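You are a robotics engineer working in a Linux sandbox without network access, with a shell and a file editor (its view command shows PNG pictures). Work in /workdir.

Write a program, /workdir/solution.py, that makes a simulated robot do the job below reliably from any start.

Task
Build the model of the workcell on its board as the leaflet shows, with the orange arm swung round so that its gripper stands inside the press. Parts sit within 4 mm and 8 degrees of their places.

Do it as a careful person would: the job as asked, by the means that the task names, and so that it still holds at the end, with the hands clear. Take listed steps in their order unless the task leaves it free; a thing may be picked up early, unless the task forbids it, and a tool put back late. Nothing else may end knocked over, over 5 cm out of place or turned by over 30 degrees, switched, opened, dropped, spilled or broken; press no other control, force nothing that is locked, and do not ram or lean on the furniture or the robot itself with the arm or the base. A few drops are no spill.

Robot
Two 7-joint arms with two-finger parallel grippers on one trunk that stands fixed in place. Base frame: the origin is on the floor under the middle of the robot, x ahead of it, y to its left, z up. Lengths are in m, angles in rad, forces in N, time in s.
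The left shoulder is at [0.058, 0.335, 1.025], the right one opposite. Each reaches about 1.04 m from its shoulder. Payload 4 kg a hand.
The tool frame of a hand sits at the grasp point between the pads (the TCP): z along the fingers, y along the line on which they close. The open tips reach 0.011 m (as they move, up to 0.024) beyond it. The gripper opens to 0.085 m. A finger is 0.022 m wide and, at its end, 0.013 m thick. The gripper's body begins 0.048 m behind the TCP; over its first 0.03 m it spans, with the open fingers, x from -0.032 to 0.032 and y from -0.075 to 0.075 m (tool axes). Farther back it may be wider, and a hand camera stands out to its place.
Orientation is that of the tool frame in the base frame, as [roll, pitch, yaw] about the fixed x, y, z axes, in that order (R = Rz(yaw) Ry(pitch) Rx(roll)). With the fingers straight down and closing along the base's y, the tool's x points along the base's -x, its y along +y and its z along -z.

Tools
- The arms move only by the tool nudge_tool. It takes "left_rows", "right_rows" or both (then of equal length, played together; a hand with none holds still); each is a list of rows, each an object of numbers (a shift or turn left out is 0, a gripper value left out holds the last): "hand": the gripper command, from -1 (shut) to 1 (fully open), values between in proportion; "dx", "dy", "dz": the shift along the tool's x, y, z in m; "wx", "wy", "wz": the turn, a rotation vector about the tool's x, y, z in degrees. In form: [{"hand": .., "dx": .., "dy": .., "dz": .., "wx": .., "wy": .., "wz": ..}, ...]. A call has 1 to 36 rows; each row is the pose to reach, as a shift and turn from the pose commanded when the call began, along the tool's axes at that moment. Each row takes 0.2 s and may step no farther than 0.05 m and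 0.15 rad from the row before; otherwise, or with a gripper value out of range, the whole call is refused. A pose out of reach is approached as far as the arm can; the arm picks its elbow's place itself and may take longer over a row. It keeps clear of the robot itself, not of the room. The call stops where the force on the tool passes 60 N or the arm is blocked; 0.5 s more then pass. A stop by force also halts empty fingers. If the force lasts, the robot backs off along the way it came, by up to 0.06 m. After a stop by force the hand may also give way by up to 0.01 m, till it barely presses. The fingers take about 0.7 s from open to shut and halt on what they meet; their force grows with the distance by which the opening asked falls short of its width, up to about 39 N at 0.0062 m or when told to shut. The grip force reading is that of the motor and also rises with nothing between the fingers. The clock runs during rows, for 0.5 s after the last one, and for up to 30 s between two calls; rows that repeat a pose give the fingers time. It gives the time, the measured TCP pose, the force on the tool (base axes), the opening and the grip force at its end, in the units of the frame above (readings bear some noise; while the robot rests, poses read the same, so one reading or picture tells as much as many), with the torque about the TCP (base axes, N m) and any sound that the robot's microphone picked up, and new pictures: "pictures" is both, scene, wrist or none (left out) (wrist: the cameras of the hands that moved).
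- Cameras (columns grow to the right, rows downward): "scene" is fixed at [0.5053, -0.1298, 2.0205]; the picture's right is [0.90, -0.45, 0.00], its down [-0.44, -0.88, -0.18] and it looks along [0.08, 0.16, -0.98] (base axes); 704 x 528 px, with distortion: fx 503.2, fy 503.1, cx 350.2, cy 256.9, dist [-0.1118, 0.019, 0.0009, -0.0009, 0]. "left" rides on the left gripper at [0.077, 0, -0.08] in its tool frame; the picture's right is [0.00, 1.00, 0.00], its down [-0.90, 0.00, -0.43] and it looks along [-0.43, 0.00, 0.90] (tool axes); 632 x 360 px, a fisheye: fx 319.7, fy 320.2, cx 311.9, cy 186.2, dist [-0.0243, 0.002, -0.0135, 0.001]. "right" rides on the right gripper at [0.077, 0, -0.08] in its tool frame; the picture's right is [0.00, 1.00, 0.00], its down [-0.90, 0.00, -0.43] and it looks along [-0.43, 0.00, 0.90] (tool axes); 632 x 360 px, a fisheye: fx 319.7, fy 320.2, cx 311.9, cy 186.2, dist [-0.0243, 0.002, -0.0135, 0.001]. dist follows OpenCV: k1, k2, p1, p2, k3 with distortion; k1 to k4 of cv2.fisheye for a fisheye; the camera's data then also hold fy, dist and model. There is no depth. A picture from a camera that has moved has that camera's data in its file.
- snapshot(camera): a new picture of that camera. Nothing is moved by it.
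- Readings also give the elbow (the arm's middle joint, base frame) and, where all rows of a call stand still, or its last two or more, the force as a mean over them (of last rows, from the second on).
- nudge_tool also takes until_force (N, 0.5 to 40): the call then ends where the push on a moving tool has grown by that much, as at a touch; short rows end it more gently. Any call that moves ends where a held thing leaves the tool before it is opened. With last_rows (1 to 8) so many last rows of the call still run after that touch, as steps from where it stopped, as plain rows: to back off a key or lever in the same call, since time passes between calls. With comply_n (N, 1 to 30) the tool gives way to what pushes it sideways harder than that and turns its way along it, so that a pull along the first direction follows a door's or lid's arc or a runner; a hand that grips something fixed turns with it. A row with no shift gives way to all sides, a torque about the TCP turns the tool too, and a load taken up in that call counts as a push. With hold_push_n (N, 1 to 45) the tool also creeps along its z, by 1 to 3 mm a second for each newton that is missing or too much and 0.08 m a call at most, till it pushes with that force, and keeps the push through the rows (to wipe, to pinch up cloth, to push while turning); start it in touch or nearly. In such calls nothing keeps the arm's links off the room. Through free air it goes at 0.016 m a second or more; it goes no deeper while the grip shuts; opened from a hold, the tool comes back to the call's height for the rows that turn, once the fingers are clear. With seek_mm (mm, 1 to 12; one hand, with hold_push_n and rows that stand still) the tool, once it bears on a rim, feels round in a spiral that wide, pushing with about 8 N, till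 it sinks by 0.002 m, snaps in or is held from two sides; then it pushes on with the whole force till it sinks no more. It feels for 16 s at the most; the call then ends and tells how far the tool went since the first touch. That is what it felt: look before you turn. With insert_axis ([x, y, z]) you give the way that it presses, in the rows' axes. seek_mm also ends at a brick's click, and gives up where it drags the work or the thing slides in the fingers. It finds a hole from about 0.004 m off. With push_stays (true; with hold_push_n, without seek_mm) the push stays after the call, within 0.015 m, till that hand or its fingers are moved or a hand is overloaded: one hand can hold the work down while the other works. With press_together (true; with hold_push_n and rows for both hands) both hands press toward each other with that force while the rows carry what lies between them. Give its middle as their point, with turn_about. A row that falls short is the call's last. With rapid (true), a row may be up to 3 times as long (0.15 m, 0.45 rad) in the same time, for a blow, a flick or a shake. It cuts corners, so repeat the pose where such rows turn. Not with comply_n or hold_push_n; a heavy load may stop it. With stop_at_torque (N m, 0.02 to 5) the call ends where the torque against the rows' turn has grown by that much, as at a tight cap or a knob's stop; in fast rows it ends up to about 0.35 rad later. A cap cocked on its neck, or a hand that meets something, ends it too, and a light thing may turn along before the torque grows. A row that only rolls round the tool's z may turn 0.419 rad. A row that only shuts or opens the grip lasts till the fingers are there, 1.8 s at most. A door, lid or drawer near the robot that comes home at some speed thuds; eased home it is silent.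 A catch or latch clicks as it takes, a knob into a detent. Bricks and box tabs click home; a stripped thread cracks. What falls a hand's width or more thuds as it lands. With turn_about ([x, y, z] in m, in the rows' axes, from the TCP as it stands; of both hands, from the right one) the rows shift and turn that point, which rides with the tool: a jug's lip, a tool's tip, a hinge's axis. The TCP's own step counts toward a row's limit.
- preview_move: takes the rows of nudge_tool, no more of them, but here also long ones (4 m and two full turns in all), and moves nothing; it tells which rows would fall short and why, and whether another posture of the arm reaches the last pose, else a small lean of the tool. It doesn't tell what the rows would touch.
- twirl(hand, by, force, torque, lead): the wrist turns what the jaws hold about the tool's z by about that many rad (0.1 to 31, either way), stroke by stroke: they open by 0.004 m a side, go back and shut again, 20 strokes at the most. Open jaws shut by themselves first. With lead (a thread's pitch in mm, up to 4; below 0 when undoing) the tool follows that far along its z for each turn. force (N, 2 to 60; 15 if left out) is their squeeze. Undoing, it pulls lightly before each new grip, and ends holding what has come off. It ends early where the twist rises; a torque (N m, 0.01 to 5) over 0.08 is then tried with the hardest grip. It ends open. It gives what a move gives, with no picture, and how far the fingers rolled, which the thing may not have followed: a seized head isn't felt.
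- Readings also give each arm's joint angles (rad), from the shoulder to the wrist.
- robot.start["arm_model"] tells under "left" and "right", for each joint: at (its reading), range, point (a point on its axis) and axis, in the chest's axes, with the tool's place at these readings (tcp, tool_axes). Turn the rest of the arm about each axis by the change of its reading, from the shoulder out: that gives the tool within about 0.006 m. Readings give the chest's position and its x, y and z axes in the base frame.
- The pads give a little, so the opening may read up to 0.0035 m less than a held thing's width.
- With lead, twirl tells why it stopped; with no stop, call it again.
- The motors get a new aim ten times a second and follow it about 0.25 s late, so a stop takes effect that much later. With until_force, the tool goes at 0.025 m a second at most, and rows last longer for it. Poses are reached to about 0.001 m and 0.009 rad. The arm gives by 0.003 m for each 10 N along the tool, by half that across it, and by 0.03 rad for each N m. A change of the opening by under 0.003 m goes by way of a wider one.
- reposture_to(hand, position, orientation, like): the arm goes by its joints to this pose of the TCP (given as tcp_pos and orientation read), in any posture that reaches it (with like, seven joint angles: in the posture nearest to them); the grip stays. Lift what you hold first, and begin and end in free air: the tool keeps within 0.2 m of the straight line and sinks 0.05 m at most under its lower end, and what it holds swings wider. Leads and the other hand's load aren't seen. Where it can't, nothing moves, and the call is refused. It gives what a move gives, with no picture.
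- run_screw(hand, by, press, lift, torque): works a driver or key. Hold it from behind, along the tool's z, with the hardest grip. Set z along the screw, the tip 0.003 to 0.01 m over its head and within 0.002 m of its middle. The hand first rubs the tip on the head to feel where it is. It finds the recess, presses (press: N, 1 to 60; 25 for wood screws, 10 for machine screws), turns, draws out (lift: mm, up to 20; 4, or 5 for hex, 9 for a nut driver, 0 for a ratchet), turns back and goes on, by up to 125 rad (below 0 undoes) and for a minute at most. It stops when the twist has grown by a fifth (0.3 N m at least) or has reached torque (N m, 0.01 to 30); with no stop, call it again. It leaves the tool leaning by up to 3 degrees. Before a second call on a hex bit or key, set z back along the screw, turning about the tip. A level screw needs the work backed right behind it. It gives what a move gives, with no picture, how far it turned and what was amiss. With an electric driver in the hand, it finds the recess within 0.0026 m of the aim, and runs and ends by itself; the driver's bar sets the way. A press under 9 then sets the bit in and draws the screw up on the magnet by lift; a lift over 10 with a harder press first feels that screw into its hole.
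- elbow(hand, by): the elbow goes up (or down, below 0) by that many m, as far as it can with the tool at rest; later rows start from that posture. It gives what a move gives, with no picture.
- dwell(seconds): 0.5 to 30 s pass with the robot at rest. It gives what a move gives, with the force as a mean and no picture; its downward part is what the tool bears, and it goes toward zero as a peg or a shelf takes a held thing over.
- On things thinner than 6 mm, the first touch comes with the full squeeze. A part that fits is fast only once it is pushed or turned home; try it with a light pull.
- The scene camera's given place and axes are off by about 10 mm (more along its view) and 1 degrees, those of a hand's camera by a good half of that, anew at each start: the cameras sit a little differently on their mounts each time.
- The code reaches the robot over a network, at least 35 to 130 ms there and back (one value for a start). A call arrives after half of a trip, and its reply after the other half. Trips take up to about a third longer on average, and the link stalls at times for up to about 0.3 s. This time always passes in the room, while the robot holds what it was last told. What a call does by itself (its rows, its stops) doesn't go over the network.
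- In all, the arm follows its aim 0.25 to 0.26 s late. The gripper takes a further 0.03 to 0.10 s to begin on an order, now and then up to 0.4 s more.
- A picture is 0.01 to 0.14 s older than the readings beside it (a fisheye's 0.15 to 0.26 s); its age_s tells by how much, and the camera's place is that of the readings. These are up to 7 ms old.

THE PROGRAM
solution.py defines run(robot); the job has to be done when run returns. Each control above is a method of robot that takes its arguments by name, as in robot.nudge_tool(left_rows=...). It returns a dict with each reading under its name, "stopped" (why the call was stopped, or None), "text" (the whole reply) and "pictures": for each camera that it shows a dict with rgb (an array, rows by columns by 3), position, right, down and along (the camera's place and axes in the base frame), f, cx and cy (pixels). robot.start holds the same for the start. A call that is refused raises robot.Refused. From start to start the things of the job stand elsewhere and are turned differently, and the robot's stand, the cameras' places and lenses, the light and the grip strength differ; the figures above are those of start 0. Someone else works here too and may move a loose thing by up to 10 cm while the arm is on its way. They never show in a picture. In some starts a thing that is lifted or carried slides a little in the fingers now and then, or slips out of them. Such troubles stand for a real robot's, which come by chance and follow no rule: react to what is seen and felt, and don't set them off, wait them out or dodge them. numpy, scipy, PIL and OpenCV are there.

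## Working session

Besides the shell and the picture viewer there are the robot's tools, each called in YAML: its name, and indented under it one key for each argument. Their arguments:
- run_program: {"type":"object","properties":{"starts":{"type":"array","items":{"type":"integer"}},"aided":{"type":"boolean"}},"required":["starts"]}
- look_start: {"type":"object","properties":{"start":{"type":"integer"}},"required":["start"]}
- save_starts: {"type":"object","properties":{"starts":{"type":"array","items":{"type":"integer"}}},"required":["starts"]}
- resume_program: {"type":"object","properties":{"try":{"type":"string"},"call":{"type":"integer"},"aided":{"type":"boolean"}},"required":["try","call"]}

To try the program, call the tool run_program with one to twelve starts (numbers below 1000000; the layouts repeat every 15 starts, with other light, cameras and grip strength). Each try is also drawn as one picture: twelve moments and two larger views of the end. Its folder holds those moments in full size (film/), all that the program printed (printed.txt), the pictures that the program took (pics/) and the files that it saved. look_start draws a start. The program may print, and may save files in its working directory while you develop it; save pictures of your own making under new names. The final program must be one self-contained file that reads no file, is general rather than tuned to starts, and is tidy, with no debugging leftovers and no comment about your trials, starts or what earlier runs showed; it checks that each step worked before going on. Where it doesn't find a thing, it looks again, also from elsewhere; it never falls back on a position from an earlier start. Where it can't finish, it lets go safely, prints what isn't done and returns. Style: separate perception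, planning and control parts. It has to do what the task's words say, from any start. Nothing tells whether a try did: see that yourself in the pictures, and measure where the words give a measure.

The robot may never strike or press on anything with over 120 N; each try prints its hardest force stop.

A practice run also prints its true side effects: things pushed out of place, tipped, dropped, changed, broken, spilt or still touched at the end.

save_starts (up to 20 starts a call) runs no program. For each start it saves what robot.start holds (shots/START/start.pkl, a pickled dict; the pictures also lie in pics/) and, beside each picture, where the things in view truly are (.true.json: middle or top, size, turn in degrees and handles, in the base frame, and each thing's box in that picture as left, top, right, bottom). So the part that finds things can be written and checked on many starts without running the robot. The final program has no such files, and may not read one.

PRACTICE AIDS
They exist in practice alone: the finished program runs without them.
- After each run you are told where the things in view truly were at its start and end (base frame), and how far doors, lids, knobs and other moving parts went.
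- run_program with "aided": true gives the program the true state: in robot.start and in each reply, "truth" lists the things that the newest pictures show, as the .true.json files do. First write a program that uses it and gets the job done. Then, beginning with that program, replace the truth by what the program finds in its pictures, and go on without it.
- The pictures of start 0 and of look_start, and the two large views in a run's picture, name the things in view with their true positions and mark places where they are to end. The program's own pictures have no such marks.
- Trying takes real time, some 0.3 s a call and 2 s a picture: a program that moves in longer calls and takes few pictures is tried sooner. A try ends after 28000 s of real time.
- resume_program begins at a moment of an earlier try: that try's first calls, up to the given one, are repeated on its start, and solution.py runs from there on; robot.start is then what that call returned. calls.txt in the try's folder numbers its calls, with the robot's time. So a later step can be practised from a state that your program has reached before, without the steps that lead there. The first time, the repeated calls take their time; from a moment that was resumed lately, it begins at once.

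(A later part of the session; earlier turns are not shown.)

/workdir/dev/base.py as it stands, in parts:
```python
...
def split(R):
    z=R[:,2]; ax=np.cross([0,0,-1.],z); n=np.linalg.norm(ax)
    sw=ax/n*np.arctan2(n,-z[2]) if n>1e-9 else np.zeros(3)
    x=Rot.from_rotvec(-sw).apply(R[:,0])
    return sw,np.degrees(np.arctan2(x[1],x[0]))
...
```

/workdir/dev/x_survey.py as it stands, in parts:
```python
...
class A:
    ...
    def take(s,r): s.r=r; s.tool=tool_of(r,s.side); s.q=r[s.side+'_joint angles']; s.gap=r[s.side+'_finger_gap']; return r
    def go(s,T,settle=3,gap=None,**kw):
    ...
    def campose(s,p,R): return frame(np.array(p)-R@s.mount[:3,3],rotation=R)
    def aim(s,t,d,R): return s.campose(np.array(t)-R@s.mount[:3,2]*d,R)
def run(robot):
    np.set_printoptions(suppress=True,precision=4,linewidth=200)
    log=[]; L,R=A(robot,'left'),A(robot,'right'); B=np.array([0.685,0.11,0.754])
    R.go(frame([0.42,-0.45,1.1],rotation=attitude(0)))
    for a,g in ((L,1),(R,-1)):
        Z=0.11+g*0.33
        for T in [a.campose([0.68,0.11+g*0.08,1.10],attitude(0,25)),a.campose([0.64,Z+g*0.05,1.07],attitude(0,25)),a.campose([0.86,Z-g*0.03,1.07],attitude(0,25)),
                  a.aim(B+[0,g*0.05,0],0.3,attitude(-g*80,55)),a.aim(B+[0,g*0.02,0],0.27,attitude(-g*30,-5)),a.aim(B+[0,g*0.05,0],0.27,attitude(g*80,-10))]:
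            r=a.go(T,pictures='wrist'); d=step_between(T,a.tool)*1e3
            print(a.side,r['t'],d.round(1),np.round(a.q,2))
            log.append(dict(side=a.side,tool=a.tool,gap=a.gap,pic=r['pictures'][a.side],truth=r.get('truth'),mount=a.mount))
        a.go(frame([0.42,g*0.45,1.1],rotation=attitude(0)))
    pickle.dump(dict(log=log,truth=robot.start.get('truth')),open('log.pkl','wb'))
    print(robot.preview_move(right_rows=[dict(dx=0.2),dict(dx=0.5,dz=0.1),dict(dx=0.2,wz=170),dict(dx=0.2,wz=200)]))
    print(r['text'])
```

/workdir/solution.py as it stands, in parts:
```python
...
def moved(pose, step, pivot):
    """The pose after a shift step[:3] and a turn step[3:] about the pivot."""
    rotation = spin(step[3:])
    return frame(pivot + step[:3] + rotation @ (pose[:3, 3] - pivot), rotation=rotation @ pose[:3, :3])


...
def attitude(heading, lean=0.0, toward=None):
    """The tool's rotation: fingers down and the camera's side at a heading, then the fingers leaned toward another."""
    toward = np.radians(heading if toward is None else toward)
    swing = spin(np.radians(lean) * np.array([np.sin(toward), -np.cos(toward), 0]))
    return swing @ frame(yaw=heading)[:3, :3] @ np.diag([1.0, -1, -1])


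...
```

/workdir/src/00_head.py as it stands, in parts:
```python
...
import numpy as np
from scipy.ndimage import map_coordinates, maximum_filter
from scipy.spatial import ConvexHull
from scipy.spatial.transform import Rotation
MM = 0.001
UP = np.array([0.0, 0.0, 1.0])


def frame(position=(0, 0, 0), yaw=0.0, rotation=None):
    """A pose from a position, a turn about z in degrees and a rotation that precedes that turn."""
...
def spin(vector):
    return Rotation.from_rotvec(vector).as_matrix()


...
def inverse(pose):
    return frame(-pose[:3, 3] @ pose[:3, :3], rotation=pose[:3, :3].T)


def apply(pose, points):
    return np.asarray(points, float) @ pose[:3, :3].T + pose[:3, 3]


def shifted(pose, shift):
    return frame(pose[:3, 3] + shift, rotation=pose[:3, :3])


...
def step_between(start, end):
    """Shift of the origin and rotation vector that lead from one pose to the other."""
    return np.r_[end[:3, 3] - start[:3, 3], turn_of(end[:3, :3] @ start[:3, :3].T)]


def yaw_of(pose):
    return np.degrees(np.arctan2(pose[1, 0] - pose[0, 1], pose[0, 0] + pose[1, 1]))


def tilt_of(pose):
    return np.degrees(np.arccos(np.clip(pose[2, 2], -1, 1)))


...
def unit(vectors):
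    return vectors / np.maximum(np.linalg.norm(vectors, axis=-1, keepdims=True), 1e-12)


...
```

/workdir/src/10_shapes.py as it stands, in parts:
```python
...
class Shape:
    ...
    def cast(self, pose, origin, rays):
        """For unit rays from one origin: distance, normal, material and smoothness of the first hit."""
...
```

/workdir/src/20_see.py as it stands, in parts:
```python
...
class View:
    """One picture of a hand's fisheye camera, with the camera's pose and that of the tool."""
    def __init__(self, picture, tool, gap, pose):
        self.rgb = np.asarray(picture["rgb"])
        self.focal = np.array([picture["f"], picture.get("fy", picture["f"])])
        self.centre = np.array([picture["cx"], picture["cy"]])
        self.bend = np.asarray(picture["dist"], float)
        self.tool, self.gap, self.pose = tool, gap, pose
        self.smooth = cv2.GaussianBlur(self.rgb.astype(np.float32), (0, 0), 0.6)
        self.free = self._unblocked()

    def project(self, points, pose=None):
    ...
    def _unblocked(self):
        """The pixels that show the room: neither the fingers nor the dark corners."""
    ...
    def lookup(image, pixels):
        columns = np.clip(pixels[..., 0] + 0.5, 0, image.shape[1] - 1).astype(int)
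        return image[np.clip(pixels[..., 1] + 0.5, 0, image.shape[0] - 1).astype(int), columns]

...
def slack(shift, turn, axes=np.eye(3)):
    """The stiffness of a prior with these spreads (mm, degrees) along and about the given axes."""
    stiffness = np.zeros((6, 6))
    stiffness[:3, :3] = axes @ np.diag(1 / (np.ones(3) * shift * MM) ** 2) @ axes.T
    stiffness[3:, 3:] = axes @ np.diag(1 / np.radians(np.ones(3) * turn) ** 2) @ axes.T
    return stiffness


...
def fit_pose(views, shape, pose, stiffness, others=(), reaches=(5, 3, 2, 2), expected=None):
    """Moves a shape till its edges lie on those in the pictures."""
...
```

View /workdir/v/a.png

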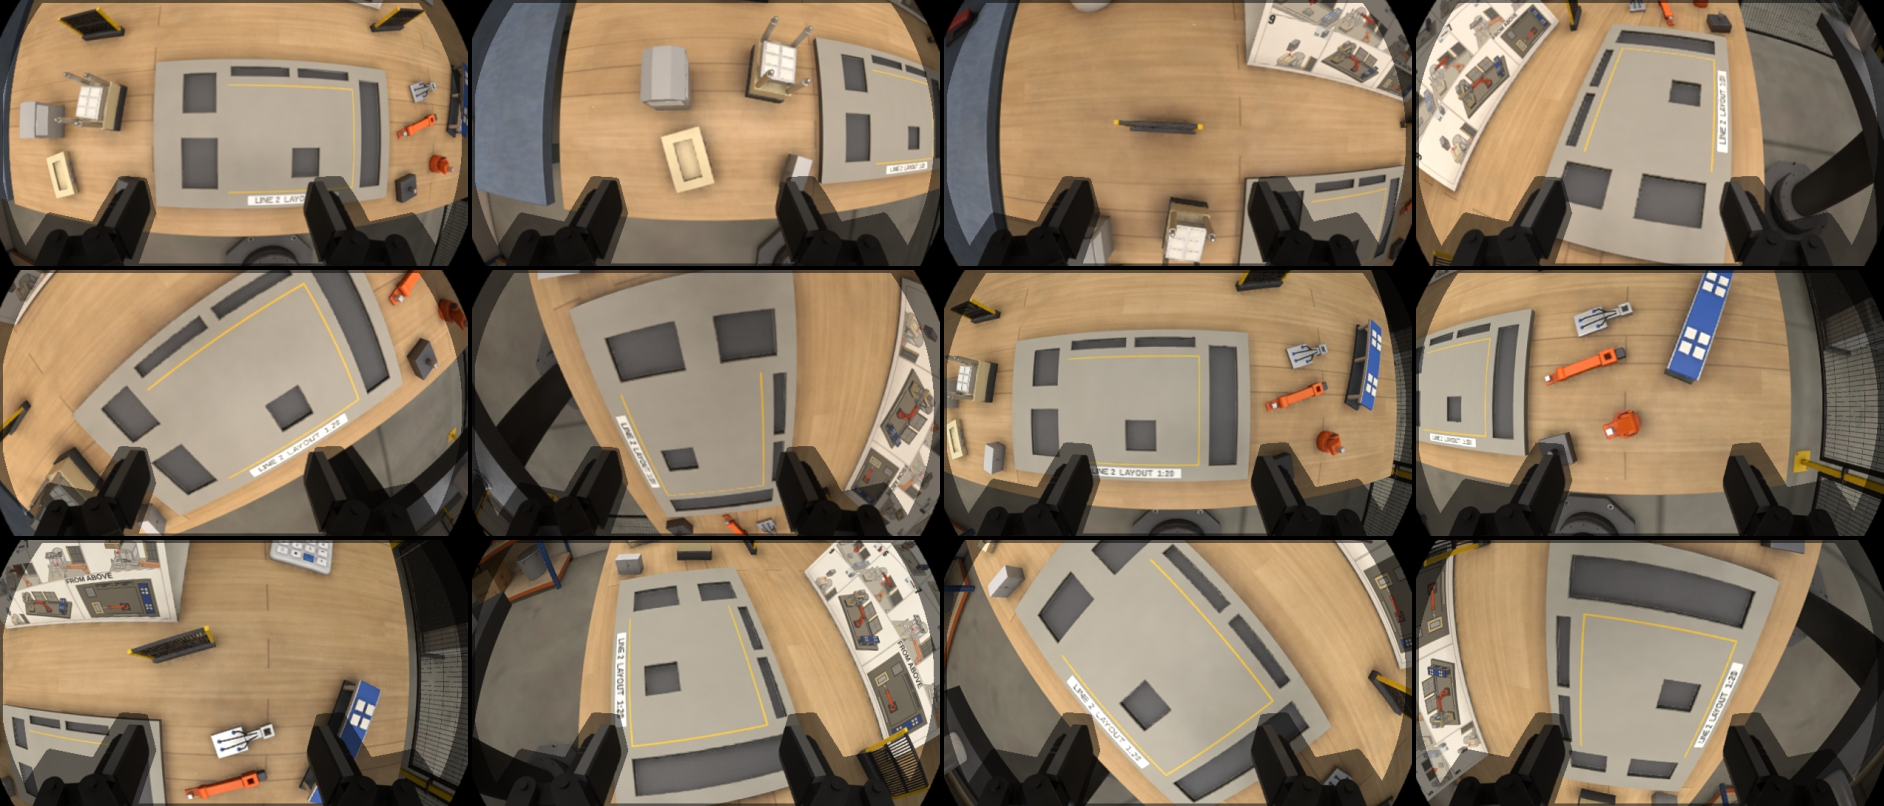

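```bash
cd /workdir && cat > src/25_search.py <<'EOF'


class Stencil:
    """A shape as it looks from straight above: its edges, and spots on its top faces."""

    def __init__(self, shape, rest, ceiling=0.13):
        self.rest = rest
        eye = apply(rest, shape.middle) + 5 * UP

        def tops(points):
            rays = unit(points - eye)
            distance, _, material, _ = shape.cast(rest, eye, rays)
            return eye[2] + rays[:, 2] * np.minimum(distance, 9.0), material

        points = apply(rest, shape.edge_points)
        across = np.cross(UP, shape.edge_tangents @ rest[:3, :3].T)
        level = np.linalg.norm(across, axis=1) > 0.5
        points, across = points[level], unit(across[level])
        (left, one), (right, other) = tops(points + across * MM), tops(points - across * MM)
        keep = (np.abs(np.maximum(left, right) - points[:, 2]) < 2 * MM) & (points[:, 2] < ceiling)
        keep &= (np.abs(left - right) > 3 * MM) | (one != other)
        keep = self._some(np.flatnonzero(keep), 70)
        self.edges, self.bearings = points[keep], np.arctan2(across[keep, 1], across[keep, 0])
        points = apply(rest, shape.face_points)
        keep = points[:, 2] < ceiling
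        for aside in np.array([(1, 0, 0), (-1, 0, 0), (0, 1, 0), (0, -1, 0)]) * 1.2 * MM:
            height, material = tops(points + aside)
            keep &= (np.abs(height - points[:, 2]) < 2.5 * MM) & (material == shape.face_materials)
        keep = self._some(np.flatnonzero(keep), 40)
        self.spots, self.materials = points[keep], shape.face_materials[keep]
        self.radius = np.linalg.norm(self.edges[:, :2], axis=1).max()

    @staticmethod
    def _some(rows, count):
        return np.random.default_rng(0).permutation(rows)[:count]


class Relief:
    """What some views show on level planes over a patch of the table, for sliding stencils across."""

    STOREY = 4 * MM

    def __init__(self, views, low, high, margin, cell=2 * MM):
        self.views, self.cell, self.border = views, cell, int(margin / cell) + 2
        xs, ys = [a + cell * np.arange(-self.border, int((b - a) / cell) + 1 + self.border) for a, b in zip(low, high)]
        self.grid = np.dstack(np.meshgrid(xs, ys, indexing="ij"))
        self.size = np.array(self.grid.shape[:2]) - 2 * self.border
        self.sights, self.layers = {}, {}

    def _sights(self, storey):
        if storey not in self.sights:
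            points = np.dstack([self.grid, np.full(self.grid.shape[:2], storey * self.STOREY)])
            self.sights[storey] = []
            for view in self.views:
                pixels = view.project(points).astype(np.float32)
                self.sights[storey].append((view, pixels, view.lookup(view.free, pixels)))
        return self.sights[storey]

    def layer(self, height, material=None):
        """The mean over the views of how much a plane looks like a material, or else of its edges' directions."""
        key = (round(height / self.STOREY), material)
        if key not in self.layers:
            total, count = 0, 0
            for view, pixels, seen in self._sights(key[0]):
                if material is None:
                    flat = cv2.remap(view.soft, pixels, None, cv2.INTER_LINEAR)
                    dx, dy = [cv2.Sobel(flat, cv2.CV_32F, *order, scale=0.25) for order in ((0, 1), (1, 0))]
                    xx, yy, xy = [(a * b).mean(2) for a, b in ((dx, dx), (dy, dy), (dx, dy))]
                    value = np.stack([xx - yy, 2 * xy]) / (xx + yy + 12 ** 2)
                else:
                    value = cv2.remap(view.likeness(material), pixels, None, cv2.INTER_LINEAR)[None]
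                total, count = total + value * seen, count + seen
            mean = (total / np.maximum(count, min(1.5, len(self.views)))).astype(np.float32)
            self.layers[key] = [cv2.GaussianBlur(plane, (0, 0), 0.8) for plane in mean]
        return self.layers[key]

    def _scores(self, stencil, pose, colour):
        terms = []
        for point, bearing in zip(apply(pose, stencil.edges), 2 * (stencil.bearings + np.radians(yaw_of(pose)))):
            terms += [(point, plane, share / len(stencil.edges))
                      for plane, share in zip(self.layer(point[2]), (np.cos(bearing), np.sin(bearing)))]
        for point, material in zip(apply(pose, stencil.spots), stencil.materials if colour else ()):
            terms.append((point, self.layer(point[2], material)[0], colour / len(stencil.spots)))
        scores = np.zeros(self.size, np.float32)
        for point, plane, weight in terms:
            i, j = np.round(point[:2] / self.cell).astype(int) + self.border
            cv2.scaleAdd(plane[i:i + self.size[0], j:j + self.size[1]], float(weight), scores, scores)
        return scores

    def search(self, stencil, heights, yaws, count=1, colour=0.0):
        """The best few places for a stencil that stands at one of the heights, as (score, pose)."""
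        poses = [frame((0, 0, height), yaw) for height in heights for yaw in yaws]
        scores = np.array([self._scores(stencil, pose, colour) for pose in poses])
        best = scores.max(0)
        peaks = np.argwhere(best == maximum_filter(best, 7))
        peaks = peaks[np.argsort(-best[tuple(peaks.T)])[:count]]
        return [(best[i, j], shifted(poses[scores[:, i, j].argmax()], [*self.grid[i + self.border, j + self.border], 0])
                 @ stencil.rest) for i, j in peaks]


def find_board(view, guess=None):
    """The board's pose as one view has it, near a guess or anywhere on the bench; None if it is not there."""
    stencil = Stencil(SHAPES["board"], np.eye(4))
    if guess is None:
        relief = Relief([view], *BENCH[:, :2], stencil.radius, 5 * MM)
        guess = relief.search(stencil, np.arange(*BENCH[:, 2], 0.016), np.arange(0, 360, 3))[0][1]
    relief = Relief([view], guess[:2, 3] - 0.04, guess[:2, 3] + 0.04, stencil.radius, 3 * MM)
    pose = relief.search(stencil, guess[2, 3] + np.arange(-3, 4) * 0.008, yaw_of(guess) + np.arange(-3, 4))[0][1]
    fit = fit_pose([view], SHAPES["board"], pose, slack(10, 2), reaches=(8, 6, 4, 3, 2, 2))
    return fit if fit.support > 0.6 and fit.count > 120 else None


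def calibrate(sightings, mounts):
    """The board's pose and the cameras' places on the hands that agree best with (side, view, fit) sightings."""
    sides, first = list(mounts), sightings[0][2].pose

    def unpack(x):
        return (frame(first[:3, 3] + x[:3], yaw_of(first) + np.degrees(x[3])),
                {side: mounts[side] @ frame(part[:3], rotation=spin(part[3:]))
                 for side, part in zip(sides, x[4:].reshape(-1, 6))})

    def errors(x):
        board, found = unpack(x)
        rows = [x[4:] / np.tile([8, 8, 8, 15, 15, 15], len(sides)) / MM]
        for side, view, fit in sightings:
            step = step_between(view.tool @ found[side] @ inverse(view.pose) @ fit.pose, board)
            rows.append(step / np.hypot(np.array([0.7, 0.7, 0.6, 2, 2, 1.7]) * MM, 3 * fit.spread))
        return np.concatenate(rows)

    return unpack(least_squares(errors, np.zeros(4 + 6 * len(sides)), loss="soft_l1", f_scale=2, x_scale=MM).x)
EOF
python - <<'EOF'
s=open('/workdir/src/00_head.py').read()
s=s.replace("from scipy.ndimage import map_coordinates, maximum_filter\n","from scipy.ndimage import maximum_filter\nfrom scipy.optimize import least_squares\n")
s=s.replace("UP = np.array([0.0, 0.0, 1.0])\n","UP = np.array([0.0, 0.0, 1.0])\nBENCH = np.array([[0.45, -0.55, 0.68], [1.08, 0.72, 0.82]])  # the space before the robot that is searched\n")
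open('/workdir/src/00_head.py','w').write(s)
s=open('/workdir/src/20_see.py').read()
s=s.replace("        self.free = self._unblocked()\n","        self.soft = cv2.GaussianBlur(self.smooth, (0, 0), 0.8)\n        self.free = self._unblocked()\n")
open('/workdir/src/20_see.py','w').write(s)
EOF
cd dev && cat > s2.py <<'EOF'
from lib import *
def load(run,verbose=True):
    D=pickle.load(open(run+'/log.pkl','rb')); guess=None; S=[]; V=[]; mounts={}
    for l in D['log']:
        v=View(l['pic'],l['tool'],l['gap'],l['tool']@l['mount']); V.append((l['side'],v)); mounts[l['side']]=l['mount']
        t0=time.time(); f=find_board(v,guess)
        if f: 
            S.append((l['side'],v,f)); guess=guess if guess is not None else f.pose
        if verbose: print(l['side'],round(time.time()-t0,1),f and (f.pose[:3,3]*1e3,round(yaw_of(f.pose),2),round(tilt_of(f.pose),2),round(f.support,2),f.count,f.spread*1e3))
    B,M=calibrate(S,mounts); print(run,len(S),B[:3,3]*1e3,round(yaw_of(B),2),[step_between(np.eye(4),inverse(mounts[s])@M[s]).round(4)*1e3 for s in M])
    if verbose:
        for s,v,f in S: print(step_between(v.tool@M[s]@inverse(v.pose)@f.pose,B)*1e3)
    for s,v in V: v.pose=v.tool@M[s]
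    return D,B,M,V
if __name__=='__main__':
    for i,r in enumerate(sys.argv[1:]): load(r,i==0)
EOF
python s2.py ../runs/009_start{1,0,3}
```

```text
left 2.7 (array([685.62, 109.47, 750.07]), np.float64(-89.68), np.float64(0.59), np.float64(0.99), 376, array([0.15, 0.15, 0.59, 3.91, 3.83, 1.15]))
left 0.2 (array([682.84, 110.58, 752.89]), np.float64(-90.3), np.float64(0.53), np.float64(1.0), 300, array([0.26, 0.99, 0.84, 4.44, 3.68, 2.13]))
left 0.2 (array([685.01, 110.51, 752.85]), np.float64(-90.28), np.float64(0.69), np.float64(1.0), 176, array([0.88, 3.31, 3.74, 9.89, 7.64, 3.06]))
left 0.2 (array([686.06, 108.04, 748.96]), np.float64(-90.51), np.float64(0.28), np.float64(0.87), 591, array([0.21, 0.22, 0.44, 2.22, 2.55, 1.15]))
left 0.2 (array([682.79, 111.94, 746.97]), np.float64(-90.09), np.float64(0.86), np.float64(0.88), 507, array([0.11, 0.16, 0.14, 1.9 , 2.47, 1.02]))
left 0.2 (array([682.75, 106.29, 749.36]), np.float64(-89.98), np.float64(0.61), np.float64(0.92), 625, array([0.09, 0.13, 0.19, 1.17, 2.16, 0.82]))
right 0.2 (array([680.74, 113.41, 753.26]), np.float64(-90.28), np.float64(0.89), np.float64(1.0), 327, array([0.15, 0.16, 0.42, 4.14, 4.72, 1.34]))
right 0.2 (array([683.13, 113.32, 754.62]), np.float64(-90.42), np.float64(0.93), np.float64(0.93), 347, array([0.29, 0.85, 0.76, 3.94, 4.51, 2.83]))
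right 0.2 (array([682.15, 114.04, 756.99]), np.float64(-90.49), np.float64(1.13), np.float64(0.99), 207, array([0.42, 1.21, 1.76, 6.74, 6.51, 2.08]))
right 0.2 (array([680.97, 105.58, 752.16]), np.float64(-90.19), np.float64(0.92), np.float64(0.87), 488, array([0.16, 0.14, 0.3 , 2.2 , 3.13, 1.32]))
right 0.2 (array([680.87, 109.16, 754.56]), np.float64(-90.43), np.float64(0.91), np.float64(0.91), 447, array([0.1 , 0.13, 0.16, 1.71, 2.66, 0.88]))
right 0.2 (array([688.69, 114.51, 756.72]), np.float64(-90.58), np.float64(0.73), np.float64(0.9), 646, array([0.1 , 0.1 , 0.16, 1.26, 2.74, 0.92]))
../runs/009_start1 12 [685.22 109.79 753.52] -90.0 [array([ 3.7,  1. , -6. ,  3.9, -9.3, -4.2]), array([ 1.5, -1.2,  0. , 11.9,  6.8, -7.3])]
[-1.17  0.67 -1.87  0.24  0.03 -9.84]
[ 0.5  -0.28 -2.07 -0.19  2.33  1.01]
[-1.35  0.72 -1.88  1.04 -2.15  0.82]
[ 0.06 -0.87 -0.96  1.89  1.89  0.73]
[ 0.57  0.04  1.23  1.5  -3.87  1.72]
[ 0.88  0.15 -0.45  1.53 -1.33  1.46]
[-0.17  0.19  0.78 -4.44  1.05 -2.68]
[-0.05 -0.18  1.   -2.02 -1.75 -0.13]
[ 0.34  0.65  0.67 -3.22 -5.16  1.18]
[ 0.14  0.73 -1.39  0.21 -1.07  0.24]
[-0.49 -0.38  0.33  0.76 -1.53  1.18]
[-0.26 -0.66 -0.02 -0.64  3.01  0.1 ]
../runs/009_start0 12 [685.01 109.86 753.81] -90.03 [array([-4.8, -1.5,  2.5,  5.6, -0.4,  2.5]), array([ 0.3,  1.1,  6. ,  3.3, -6.2,  0.8])]
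../runs/009_start3 12 [685.08 109.38 753.33] -89.96 [array([  0.5,  -1.6,  -0.1,   2. ,   3.9, -10.9]), array([ -0.1,   4.8,  -6.8, -12. ,   6.8,  -2. ])]
```

```bash
cd /workdir && cat > dev/build.sh <<'EOF'
#!/bin/sh
cd /workdir && cat src/*.py "$@" > solution.py && python -c "import ast;ast.parse(open('solution.py').read())" && wc -l solution.py
EOF
chmod +x dev/build.sh; python - <<'EOF'
s=open('/workdir/dev/x_survey.py').read()
s=s[:s.index('def run(robot)')]
open('/workdir/dev/x_base.py','w').write(s+'''
NAMES={'model press':'press','model press crown':'crown','model cabinet':'cabinet','model vat':'vat','model conveyor':'conveyor','model fence':'fence','model pedestal':'pedestal','orange model arm':'arm','orange model forearm':'forearm','model gripper':'gripper','layout board':'board'}
def truepose(t):
    n=NAMES[t['name']]; T=frame(t['centre'],t['yaw']); return n,T@frame(-SHAPES[n].middle)
''')
EOF
cat > dev/x_a.py <<'EOF'
def run(robot):
    np.set_printoptions(suppress=True,precision=2,linewidth=200)
    log=[]; L,R=A(robot,'left'),A(robot,'right'); B=np.array([0.685,0.11,0.754]); TR={}
    def note(a,r,tag):
        log.append(dict(side=a.side,tool=a.tool,gap=a.gap,pic=r['pictures'][a.side],truth=r.get('truth'),mount=a.mount0,tag=tag))
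        for t in r.get('truth') or ():
            if t['name'] in NAMES: n,T=truepose(t); TR[n]=T
        return View(r['pictures'][a.side],a.tool,a.gap,a.tool@a.mount)
    def save(): pickle.dump(dict(log=log,truth=robot.start.get('truth')),open('log.pkl','wb'))
    R.go(frame([0.42,-0.45,1.1],rotation=attitude(0))); S=[]; guess=None
    for a,g in ((L,1),(R,-1)):
        Z=0.11+g*0.33; a.mount0=a.mount
        for T in [a.campose([0.68,0.11+g*0.08,1.10],attitude(0,25)),a.campose([0.58,Z-g*0.04,1.07],attitude(0,25)),a.campose([0.70,Z+g*0.09,1.07],attitude(0,25)),a.campose([0.86,Z-g*0.03,1.07],attitude(0,25)),
                  a.aim(B+[0,g*0.05,0],0.3,attitude(-g*80,55)),a.aim(B+[0,g*0.07,0],0.26,attitude(g*80,-10))]:
            r=a.go(T,settle=1); d=[step_between(T,a.tool)*1e3]
            for k in range(2): a.take(robot.dwell(seconds=0.5)); d.append(step_between(T,a.tool)*1e3)
            print(a.side,*[x.round(1) for x in d])
            v=note(a,robot.snapshot(camera=a.side),'survey'); f=find_board(v,guess)
            if f: S.append((a.side,v,f)); guess=f.pose if guess is None else guess
        if a is L: a.go(frame([0.42,g*0.45,1.1],rotation=attitude(0)))
    save()
    BD,M=calibrate(S,{a.side:a.mount for a in (L,R)}); print('board',BD[:3,3]*1e3,yaw_of(BD))
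    for a in (L,R): a.mount=M[a.side]
    a=R; mode=int(round(robot.start['right_tcp_pos'][0]*1e4))%2
    def look(tag):
        a.take(robot.dwell(seconds=0.5)); return note(a,robot.snapshot(camera=a.side),tag)
    for k in range(3):
        P=TR['pedestal']; yaw=(yaw_of(P)+45)%90-45; G=frame(P[:3,3]+[0,0,0.033],rotation=attitude(yaw))
        a.go(shifted(G,[0,0,0.12]),gap=0.06); a.go(shifted(G,[0,0,0.04])); v=look('pre')
        if np.linalg.norm(TR['pedestal'][:3,3]-P[:3,3])<0.003: break
    a.go(G,settle=0,until_force=5); a.rows([np.eye(4)],gap=0); print('gap',a.gap); v=look('held0')
    f=fit_pose([v],SHAPES['pedestal'],frame(P[:3,3],yaw),slack([3,3,0.7],[0.2,0.2,3]),reaches=(10,6,4,3,2,2)); IN=inverse(v.pose)@f.pose; print('held',f.support,f.count,step_between(frame(P[:3,3],yaw),f.pose)*1e3)
    GOAL=BD@frame([0.035,-0.045,-0.008],90); HOV=shifted(GOAL,[0,0,0.012])
    a.go(shifted(a.tool,[0,0,0.1])); T=HOV@inverse(a.mount@IN); a.go(shifted(T,[0,0,0.07])); a.go(T)
    def measure(tag):
        v=look(tag); held=v.pose@IN
        fb=fit_pose([v],SHAPES['board'],BD,slack(1.5,0.2),[(SHAPES['pedestal'],held)],reaches=(6,4,2,2))
        fp=fit_pose([v],SHAPES['pedestal'],held,slack(0.3,0.2),reaches=(3,2,2))
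        rel=BD@inverse(fb.pose)@fp.pose; d=step_between(HOV,rel)
        print(tag,'err',d*1e3,'byreading',step_between(HOV,held)*1e3,round(fb.support,2),fb.count,round(fp.support,2),fp.count,'inhand',step_between(held,fp.pose)[:3]*1e3); return rel
    def nudge(step,pivot,n=1,settle=2,**kw):
        return a.rows([inverse(a.tool)@moved(a.tool,step*t/n,pivot) for t in list(range(1,n+1))+[n]*settle],**kw)
    for k in range(3):
        rel=measure('servo'); nudge(step_between(rel,HOV),rel[:3,3])
    measure('servoed'); piv=HOV[:3,3]
    for st in ([.3,0,0,0,0,0],[0,.3,0,0,0,0],[-.3,-.3,0,0,0,3],[0,0,0,0,0,-3]):
        nudge(np.array(st)*1e-3,piv); measure(f'step{st}')
    for off in ([0,0,0,0,0,0],[.7,0,0,0,0,0],[1.2,0,0,0,0,0],[0,1.8,0,0,0,0],[2.5,0,0,0,0,0],[0,0,0,0,0,52],[0,0,0,0,0,90],'seek'):
        seek=off=='seek'; off=np.array([2,1.5,0,0,0,0] if seek else off)*1e-3
        rel=measure('before'); nudge(step_between(rel,HOV)+off,rel[:3,3]); z0=a.tool[2,3]; t0=a.r['t']
        r=nudge(np.array([0,0,-0.015,0,0,0]),piv,n=10 if mode else 3,settle=0,until_force=4)
        print('OFF',off*1e3,'mode',mode,'sank',(z0-a.tool[2,3])*1e3,np.array(r['right_force']),np.array(r['right_torque']),'dt',r['t']-t0)
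        if seek or z0-a.tool[2,3]<0.009:
            r=a.rows([np.eye(4)]*8,hold_push_n=8,**(dict(seek_mm=4) if seek else {})); print(' push sank',(z0-a.tool[2,3])*1e3,np.array(r['right_force']),'dt',r['t']-t0,[l for l in r['text'].split('\n') if not l.startswith(('left','right_','chest','t:','truth'))])
        if seek or not off.any(): measure('down')
        if not seek: nudge(np.array([0,0,z0-a.tool[2,3],0,0,0]),piv,n=2)
    a.rows([np.eye(4)],gap=0.056); a.go(shifted(a.tool,[0,0,0.06])); look('after'); print([t for t in log[-1]['truth'] if 'pedestal' in t['name']])
    save(); print('.'*2000)
EOF
dev/build.sh dev/x_base.py dev/x_a.py
```

```text
670 solution.py
```

run_program:
  starts: [4,5,6,7,8,9]
  aided: true

```text
start 4: the program ran to its end; ended at 181 s after 141 calls; force stops 0; side effects: none; picture: runs/010_start4/film.png
truly, at the start (base frame, m): model press middle [0.695, 0.365, 0.8], turned -102.0 degrees; model press crown middle [0.705, 0.452, 0.75], turned -100.0 degrees; model cabinet middle [0.609, 0.404, 0.76], turned -87.0 degrees; model vat middle [0.705, 0.539, 0.789], turned -100.0 degrees; model conveyor middle [0.776, -0.33, 0.767], turned -70.0 degrees; model fence middle [0.844, 0.449, 0.79], turned -120.0 degrees; model fence middle [0.837, -0.172, 0.79], turned -88.0 degrees; model pedestal middle [0.558, -0.147, 0.761], turned -97.0 degrees; orange model arm middle [0.583, -0.224, 0.777], turned -76.0 degrees; orange model forearm middle [0.687, -0.171, 0.748], turned -82.0 degrees; model gripper middle [0.751, -0.207, 0.746], turned -93.0 degrees; layout board middle [0.685, 0.11, 0.747], turned -90.0 degrees
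truly, at the end (base frame, m): model press middle [0.695, 0.365, 0.8], turned -102.0 degrees; model press crown middle [0.705, 0.452, 0.75], turned -100.0 degrees; model cabinet middle [0.609, 0.404, 0.76], turned -87.0 degrees; model vat middle [0.705, 0.539, 0.789], turned -100.0 degrees; model conveyor middle [0.776, -0.33, 0.767], turned -70.0 degrees; model fence middle [0.844, 0.449, 0.79], turned -120.0 degrees; model fence middle [0.837, -0.172, 0.79], turned -88.0 degrees; model pedestal middle [0.64, 0.075, 0.767], turned -89.0 degrees; orange model arm middle [0.583, -0.224, 0.777], turned -76.0 degrees; orange model forearm middle [0.687, -0.171, 0.748], turned -82.0 degrees; model gripper middle [0.751, -0.207, 0.746], turned -93.0 degrees; layout board middle [0.685, 0.11, 0.747], turned -90.0 degrees; model leaflet middle [1.044, 0.005, 0.873], turned -95.0 degrees
e right tool went since the first touch: [-0.0017, -0.0017, -0.0073]', 'stopped in row 8 (right hand): it sank and bears again, or is held from two sides; the commanded pose is now the measured one']
down err [ -0.65   0.13 -11.06  -2.45  -2.98   7.23] byreading [ -0.53  -0.45 -11.5   -0.81  -0.93   7.77] 0.66 239 0.61 148 inhand [-0.22  0.1   0.08]
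[{'name': 'model pedestal', 'centre': [0.64, 0.075, 0.767], 'size': [0.044, 0.044, 0.043], 'yaw': -89.0, 'tilt': 0, 'foot_top_z': [0.746, 0.789]}]
................................................................................................................................................................................................................................................................................................................................................................................................................................................................................................................................................................................................................................................................................................................................................................................................................................................................................................................................................................................................................................................................................................................................................................................................................................................................................................................................................................................................................................................................................................................................................................................................................................................................................................................................................................................................................................................................................................................................................................................................................................................................................

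start 5: the program ran to its end; ended at 183 s after 143 calls; force stops 0; side effects: none; picture: runs/010_start5/film.png
truly, at the start (base frame, m): model press middle [0.736, 0.357, 0.8], turned -97.0 degrees; model press crown middle [0.618, 0.523, 0.75], turned -72.0 degrees; model cabinet middle [0.609, 0.382, 0.76], turned -97.0 degrees; model vat middle [0.75, 0.459, 0.789], turned -86.0 degrees; model conveyor middle [0.654, -0.338, 0.767], turned -64.0 degrees; model fence middle [0.844, 0.285, 0.79], turned -117.0 degrees; model fence middle [0.835, -0.151, 0.79], turned -115.0 degrees; model pedestal middle [0.573, -0.146, 0.761], turned -82.0 degrees; orange model arm middle [0.603, -0.221, 0.777], turned -114.0 degrees; orange model forearm middle [0.679, -0.188, 0.748], turned -114.0 degrees; model gripper middle [0.754, -0.202, 0.746], turned -81.0 degrees; layout board middle [0.685, 0.11, 0.747], turned -90.0 degrees
truly, at the end (base frame, m): model press middle [0.736, 0.357, 0.8], turned -97.0 degrees; model press crown middle [0.618, 0.523, 0.75], turned -72.0 degrees; model cabinet middle [0.609, 0.382, 0.76], turned -97.0 degrees; model vat middle [0.75, 0.459, 0.789], turned -86.0 degrees; model conveyor middle [0.654, -0.338, 0.767], turned -64.0 degrees; model fence middle [0.844, 0.285, 0.79], turned -117.0 degrees; model fence middle [0.835, -0.151, 0.79], turned -115.0 degrees; model pedestal middle [0.641, 0.075, 0.767], turned -90.0 degrees; orange model arm middle [0.603, -0.221, 0.777], turned -114.0 degrees; orange model forearm middle [0.679, -0.188, 0.748], turned -114.0 degrees; model gripper middle [0.754, -0.202, 0.746], turned -81.0 degrees; layout board middle [0.685, 0.11, 0.747], turned -90.0 degrees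; model leaflet middle [1.001, 0.125, 0.873], turned -95.0 degrees
e right tool went since the first touch: [-0.0011, -0.002, -0.0067]', 'stopped in row 8 (right hand): it sank and bears again, or is held from two sides; the commanded pose is now the measured one']
down err [ -0.95  -0.12 -12.09  -0.82  -2.71   4.54] byreading [ -0.87   0.03 -12.76   4.07  -2.31   5.29] 0.59 306 0.69 151 inhand [-0.23 -0.06  0.08]
[{'name': 'model pedestal', 'centre': [0.641, 0.075, 0.767], 'size': [0.044, 0.044, 0.043], 'yaw': -90.0, 'tilt': 0, 'foot_top_z': [0.746, 0.789]}]
..........................................................................................................................................................................................................................................................................................................................................................................................................................................................................................................................................................................................................................................................................................................................................................................................................................................................................................................................................................................................................................................................................................................................................................................................................................................................................................................................................................................................................................................................................................................................................................................................................................................................................................................................................................................................................................................................................................................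......................................................................................................................................................................

start 6: the program ran to its end; ended at 194 s after 143 calls; force stops 0; side effects: none; picture: runs/010_start6/film.png
truly, at the start (base frame, m): model press middle [0.743, 0.404, 0.8], turned -59.0 degrees; model press crown middle [0.608, 0.524, 0.75], turned -56.0 degrees; model cabinet middle [0.594, 0.363, 0.76], turned -89.0 degrees; model vat middle [0.725, 0.508, 0.789], turned -67.0 degrees; model conveyor middle [0.73, -0.337, 0.767], turned -69.0 degrees; model fence middle [0.859, 0.396, 0.79], turned -59.0 degrees; model fence middle [0.913, -0.094, 0.79], turned -105.0 degrees; model pedestal middle [0.597, -0.158, 0.761], turned -54.0 degrees; orange model arm middle [0.577, -0.256, 0.777], turned -108.0 degrees; orange model forearm middle [0.682, -0.208, 0.748], turned -64.0 degrees; model gripper middle [0.767, -0.179, 0.746], turned -70.0 degrees; layout board middle [0.685, 0.11, 0.747], turned -90.0 degrees
truly, at the end (base frame, m): model press middle [0.743, 0.404, 0.8], turned -59.0 degrees; model press crown middle [0.608, 0.524, 0.75], turned -56.0 degrees; model cabinet middle [0.594, 0.363, 0.76], turned -89.0 degrees; model vat middle [0.725, 0.508, 0.789], turned -67.0 degrees; model conveyor middle [0.73, -0.337, 0.767], turned -69.0 degrees; model fence middle [0.859, 0.396, 0.79], turned -59.0 degrees; model fence middle [0.913, -0.094, 0.79], turned -105.0 degrees; model pedestal middle [0.64, 0.075, 0.767], turned -90.0 degrees; orange model arm middle [0.577, -0.256, 0.777], turned -108.0 degrees; orange model forearm middle [0.682, -0.208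, 0.748], turned -64.0 degrees; model gripper middle [0.767, -0.179, 0.746], turned -70.0 degrees; layout board middle [0.685, 0.11, 0.747], turned -90.0 degrees; model leaflet middle [1.062, 0.127, 0.873], turned -87.0 degrees
the right tool went since the first touch: [-0.0039, 0.0004, -0.008]', 'stopped in row 8 (right hand): it sank and bears again, or is held from two sides; the commanded pose is now the measured one']
down err [ -1.54   0.61 -11.62  -1.82   6.43   1.01] byreading [  0.56   0.62 -11.13   3.01   8.65   1.84] 0.68 286 0.57 153 inhand [-0.36  0.04  0.14]
[{'name': 'model pedestal', 'centre': [0.64, 0.075, 0.767], 'size': [0.044, 0.044, 0.043], 'yaw': -90.0, 'tilt': 0, 'foot_top_z': [0.746, 0.789]}]
.........................................................................................................................................................................................................................................................................................................................................................................................................................................................................................................................................................................................................................................................................................................................................................................................................................................................................................................................................................................................................................................................................................................................................................................................................................................................................................................................................................................................................................................................................................................................................................................................................................................................................................................................................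.......................................................................................................................................................................................................................................................................................................................................

start 7: the program ran to its end; ended at 186 s after 143 calls; force stops 0; side effects: none; picture: runs/010_start7/film.png
truly, at the start (base frame, m): model press middle [0.745, 0.378, 0.8], turned -121.0 degrees; model press crown middle [0.587, 0.517, 0.75], turned -82.0 degrees; model cabinet middle [0.6, 0.349, 0.76], turned -63.0 degrees; model vat middle [0.731, 0.477, 0.789], turned -103.0 degrees; model conveyor middle [0.659, -0.306, 0.767], turned -86.0 degrees; model fence middle [0.835, 0.415, 0.79], turned -61.0 degrees; model fence middle [0.849, -0.126, 0.79], turned -113.0 degrees; model pedestal middle [0.583, -0.165, 0.761], turned -101.0 degrees; orange model arm middle [0.609, -0.239, 0.777], turned -85.0 degrees; orange model forearm middle [0.673, -0.183, 0.748], turned -92.0 degrees; model gripper middle [0.738, -0.176, 0.746], turned -102.0 degrees; layout board middle [0.685, 0.11, 0.747], turned -90.0 degrees
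truly, at the end (base frame, m): model press middle [0.745, 0.378, 0.8], turned -121.0 degrees; model press crown middle [0.587, 0.517, 0.75], turned -82.0 degrees; model cabinet middle [0.6, 0.349, 0.76], turned -63.0 degrees; model vat middle [0.731, 0.477, 0.789], turned -103.0 degrees; model conveyor middle [0.659, -0.306, 0.767], turned -86.0 degrees; model fence middle [0.835, 0.415, 0.79], turned -61.0 degrees; model fence middle [0.849, -0.126, 0.79], turned -113.0 degrees; model pedestal middle [0.641, 0.075, 0.767], turned -90.0 degrees; orange model arm middle [0.609, -0.239, 0.777], turned -85.0 degrees; orange model forearm middle [0.673, -0.183, 0.748], turned -92.0 degrees; model gripper middle [0.738, -0.176, 0.746], turned -102.0 degrees; layout board middle [0.685, 0.11, 0.747], turned -90.0 degrees; model leaflet middle [1.022, 0.0, 0.873], turned -87.0 degrees
e right tool went since the first touch: [-0.0006, 0.0004, -0.0062]', 'stopped in row 8 (right hand): it sank and bears again, or is held from two sides; the commanded pose is now the measured one']
down err [ -0.45  -0.37 -11.35  -1.48   3.69  -1.55] byreading [ -0.15  -1.03 -12.75   1.66   3.68  -2.04] 0.72 253 0.53 148 inhand [-0.06  0.07  0.02]
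[{'name': 'model pedestal', 'centre': [0.641, 0.075, 0.767], 'size': [0.044, 0.044, 0.043], 'yaw': -90.0, 'tilt': 0, 'foot_top_z': [0.746, 0.789]}]
................................................................................................................................................................................................................................................................................................................................................................................................................................................................................................................................................................................................................................................................................................................................................................................................................................................................................................................................................................................................................................................................................................................................................................................................................................................................................................................................................................................................................................................................................................................................................................................................................................................................................................................................................................................................................................................................................................................................................................................................................................................................................

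start 8: the program ran to its end; ended at 180 s after 142 calls; force stops 0; side effects: none; picture: runs/010_start8/film.png
truly, at the start (base frame, m): model press middle [0.748, 0.384, 0.8], turned -57.0 degrees; model press crown middle [0.587, 0.464, 0.75], turned -92.0 degrees; model cabinet middle [0.576, 0.377, 0.76], turned -81.0 degrees; model vat middle [0.738, 0.531, 0.789], turned -98.0 degrees; model conveyor middle [0.644, -0.344, 0.767], turned -107.0 degrees; model fence middle [0.834, 0.269, 0.79], turned -102.0 degrees; model fence middle [0.83, -0.2, 0.79], turned -66.0 degrees; model pedestal middle [0.603, -0.157, 0.761], turned -99.0 degrees; orange model arm middle [0.619, -0.25, 0.777], turned -96.0 degrees; orange model forearm middle [0.695, -0.174, 0.748], turned -84.0 degrees; model gripper middle [0.749, -0.171, 0.746], turned -88.0 degrees; layout board middle [0.685, 0.11, 0.747], turned -90.0 degrees
truly, at the end (base frame, m): model press middle [0.748, 0.384, 0.8], turned -57.0 degrees; model press crown middle [0.587, 0.464, 0.75], turned -92.0 degrees; model cabinet middle [0.576, 0.377, 0.76], turned -81.0 degrees; model vat middle [0.738, 0.531, 0.789], turned -98.0 degrees; model conveyor middle [0.644, -0.344, 0.767], turned -107.0 degrees; model fence middle [0.834, 0.269, 0.79], turned -102.0 degrees; model fence middle [0.83, -0.2, 0.79], turned -66.0 degrees; model pedestal middle [0.64, 0.075, 0.767], turned -90.0 degrees; orange model arm middle [0.619, -0.25, 0.777], turned -96.0 degrees; orange model forearm middle [0.695, -0.174, 0.748], turned -84.0 degrees; model gripper middle [0.749, -0.171, 0.746], turned -88.0 degrees; layout board middle [0.685, 0.11, 0.747], turned -90.0 degrees; model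 leaflet middle [1.008, 0.192, 0.873], turned -101.0 degrees
e right tool went since the first touch: [-0.0039, -0.0007, -0.0079]', 'stopped in row 8 (right hand): it sank and bears again, or is held from two sides; the commanded pose is now the measured one']
down err [ -1.56   1.09 -12.31  -5.99   0.69   7.11] byreading [ -1.6    0.09 -12.04   2.9    0.49   6.73] 0.72 291 0.55 146 inhand [-0.13  0.04  0.04]
[{'name': 'model pedestal', 'centre': [0.64, 0.075, 0.767], 'size': [0.044, 0.044, 0.043], 'yaw': -90.0, 'tilt': 0, 'foot_top_z': [0.746, 0.789]}]
................................................................................................................................................................................................................................................................................................................................................................................................................................................................................................................................................................................................................................................................................................................................................................................................................................................................................................................................................................................................................................................................................................................................................................................................................................................................................................................................................................................................................................................................................................................................................................................................................................................................................................................................................................................................................................................................................................................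................................................................................................................................................................

start 9: the program ran to its end; ended at 186 s after 136 calls; force stops 0; side effects: none; picture: runs/010_start9/film.png
truly, at the start (base frame, m): model press middle [0.769, 0.399, 0.8], turned -75.0 degrees; model press crown middle [0.623, 0.487, 0.75], turned -86.0 degrees; model cabinet middle [0.624, 0.416, 0.76], turned -80.0 degrees; model vat middle [0.715, 0.528, 0.789], turned -93.0 degrees; model conveyor middle [0.644, -0.332, 0.767], turned -116.0 degrees; model fence middle [0.883, 0.276, 0.79], turned -93.0 degrees; model fence middle [0.969, -0.145, 0.79], turned -117.0 degrees; model pedestal middle [0.602, -0.154, 0.761], turned -85.0 degrees; orange model arm middle [0.565, -0.233, 0.777], turned -75.0 degrees; orange model forearm middle [0.677, -0.175, 0.748], turned -88.0 degrees; model gripper middle [0.754, -0.208, 0.746], turned -91.0 degrees; layout board middle [0.685, 0.11, 0.747], turned -90.0 degrees
truly, at the end (base frame, m): model press middle [0.769, 0.399, 0.8], turned -75.0 degrees; model press crown middle [0.623, 0.487, 0.75], turned -86.0 degrees; model cabinet middle [0.624, 0.416, 0.76], turned -80.0 degrees; model vat middle [0.715, 0.528, 0.789], turned -93.0 degrees; model conveyor middle [0.644, -0.332, 0.767], turned -116.0 degrees; model fence middle [0.883, 0.276, 0.79], turned -93.0 degrees; model fence middle [0.969, -0.145, 0.79], turned -117.0 degrees; model pedestal middle [0.599, -0.154, 0.761], turned -85.0 degrees; orange model arm middle [0.565, -0.233, 0.777], turned -75.0 degrees; orange model forearm middle [0.677, -0.175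, 0.748], turned -88.0 degrees; model gripper middle [0.754, -0.208, 0.746], turned -91.0 degrees; layout board middle [0.685, 0.11, 0.747], turned -90.0 degrees; model leaflet middle [1.03, 0.147, 0.873], turned -91.0 degrees
 push sank 20.399999999999974 [-3.9  3.8  8.6] dt 18.799999999999983 ["right joints allow a turn about the tool's z of: [2.443, -3.84]", 'the right tool went since the first touch: [0.0046, 0.0037, 0.0]']
down err [  6.3    4.71 -20.74  17.74  -2.15   2.19] byreading [  5.65   5.43 -19.7   15.76  -2.7    2.19] 0.55 247 0.01 118 inhand [ 0. -0.  0.]
[{'name': 'model pedestal', 'centre': [0.599, -0.154, 0.761], 'size': [0.044, 0.044, 0.043], 'yaw': -85.0, 'tilt': 0, 'foot_top_z': [0.74, 0.783]}]
..........................................................................................................................................................................................................................................................................................................................................................................................................................................................................................................................................................................................................................................................................................................................................................................................................................................................................................................................................................................................................................................................................................................................................................................................................................................................................................................................................................................................................................................................................................................................................................................................................................................................................................................................................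......................................................................................................................................................................................................................................................................................................................................
```

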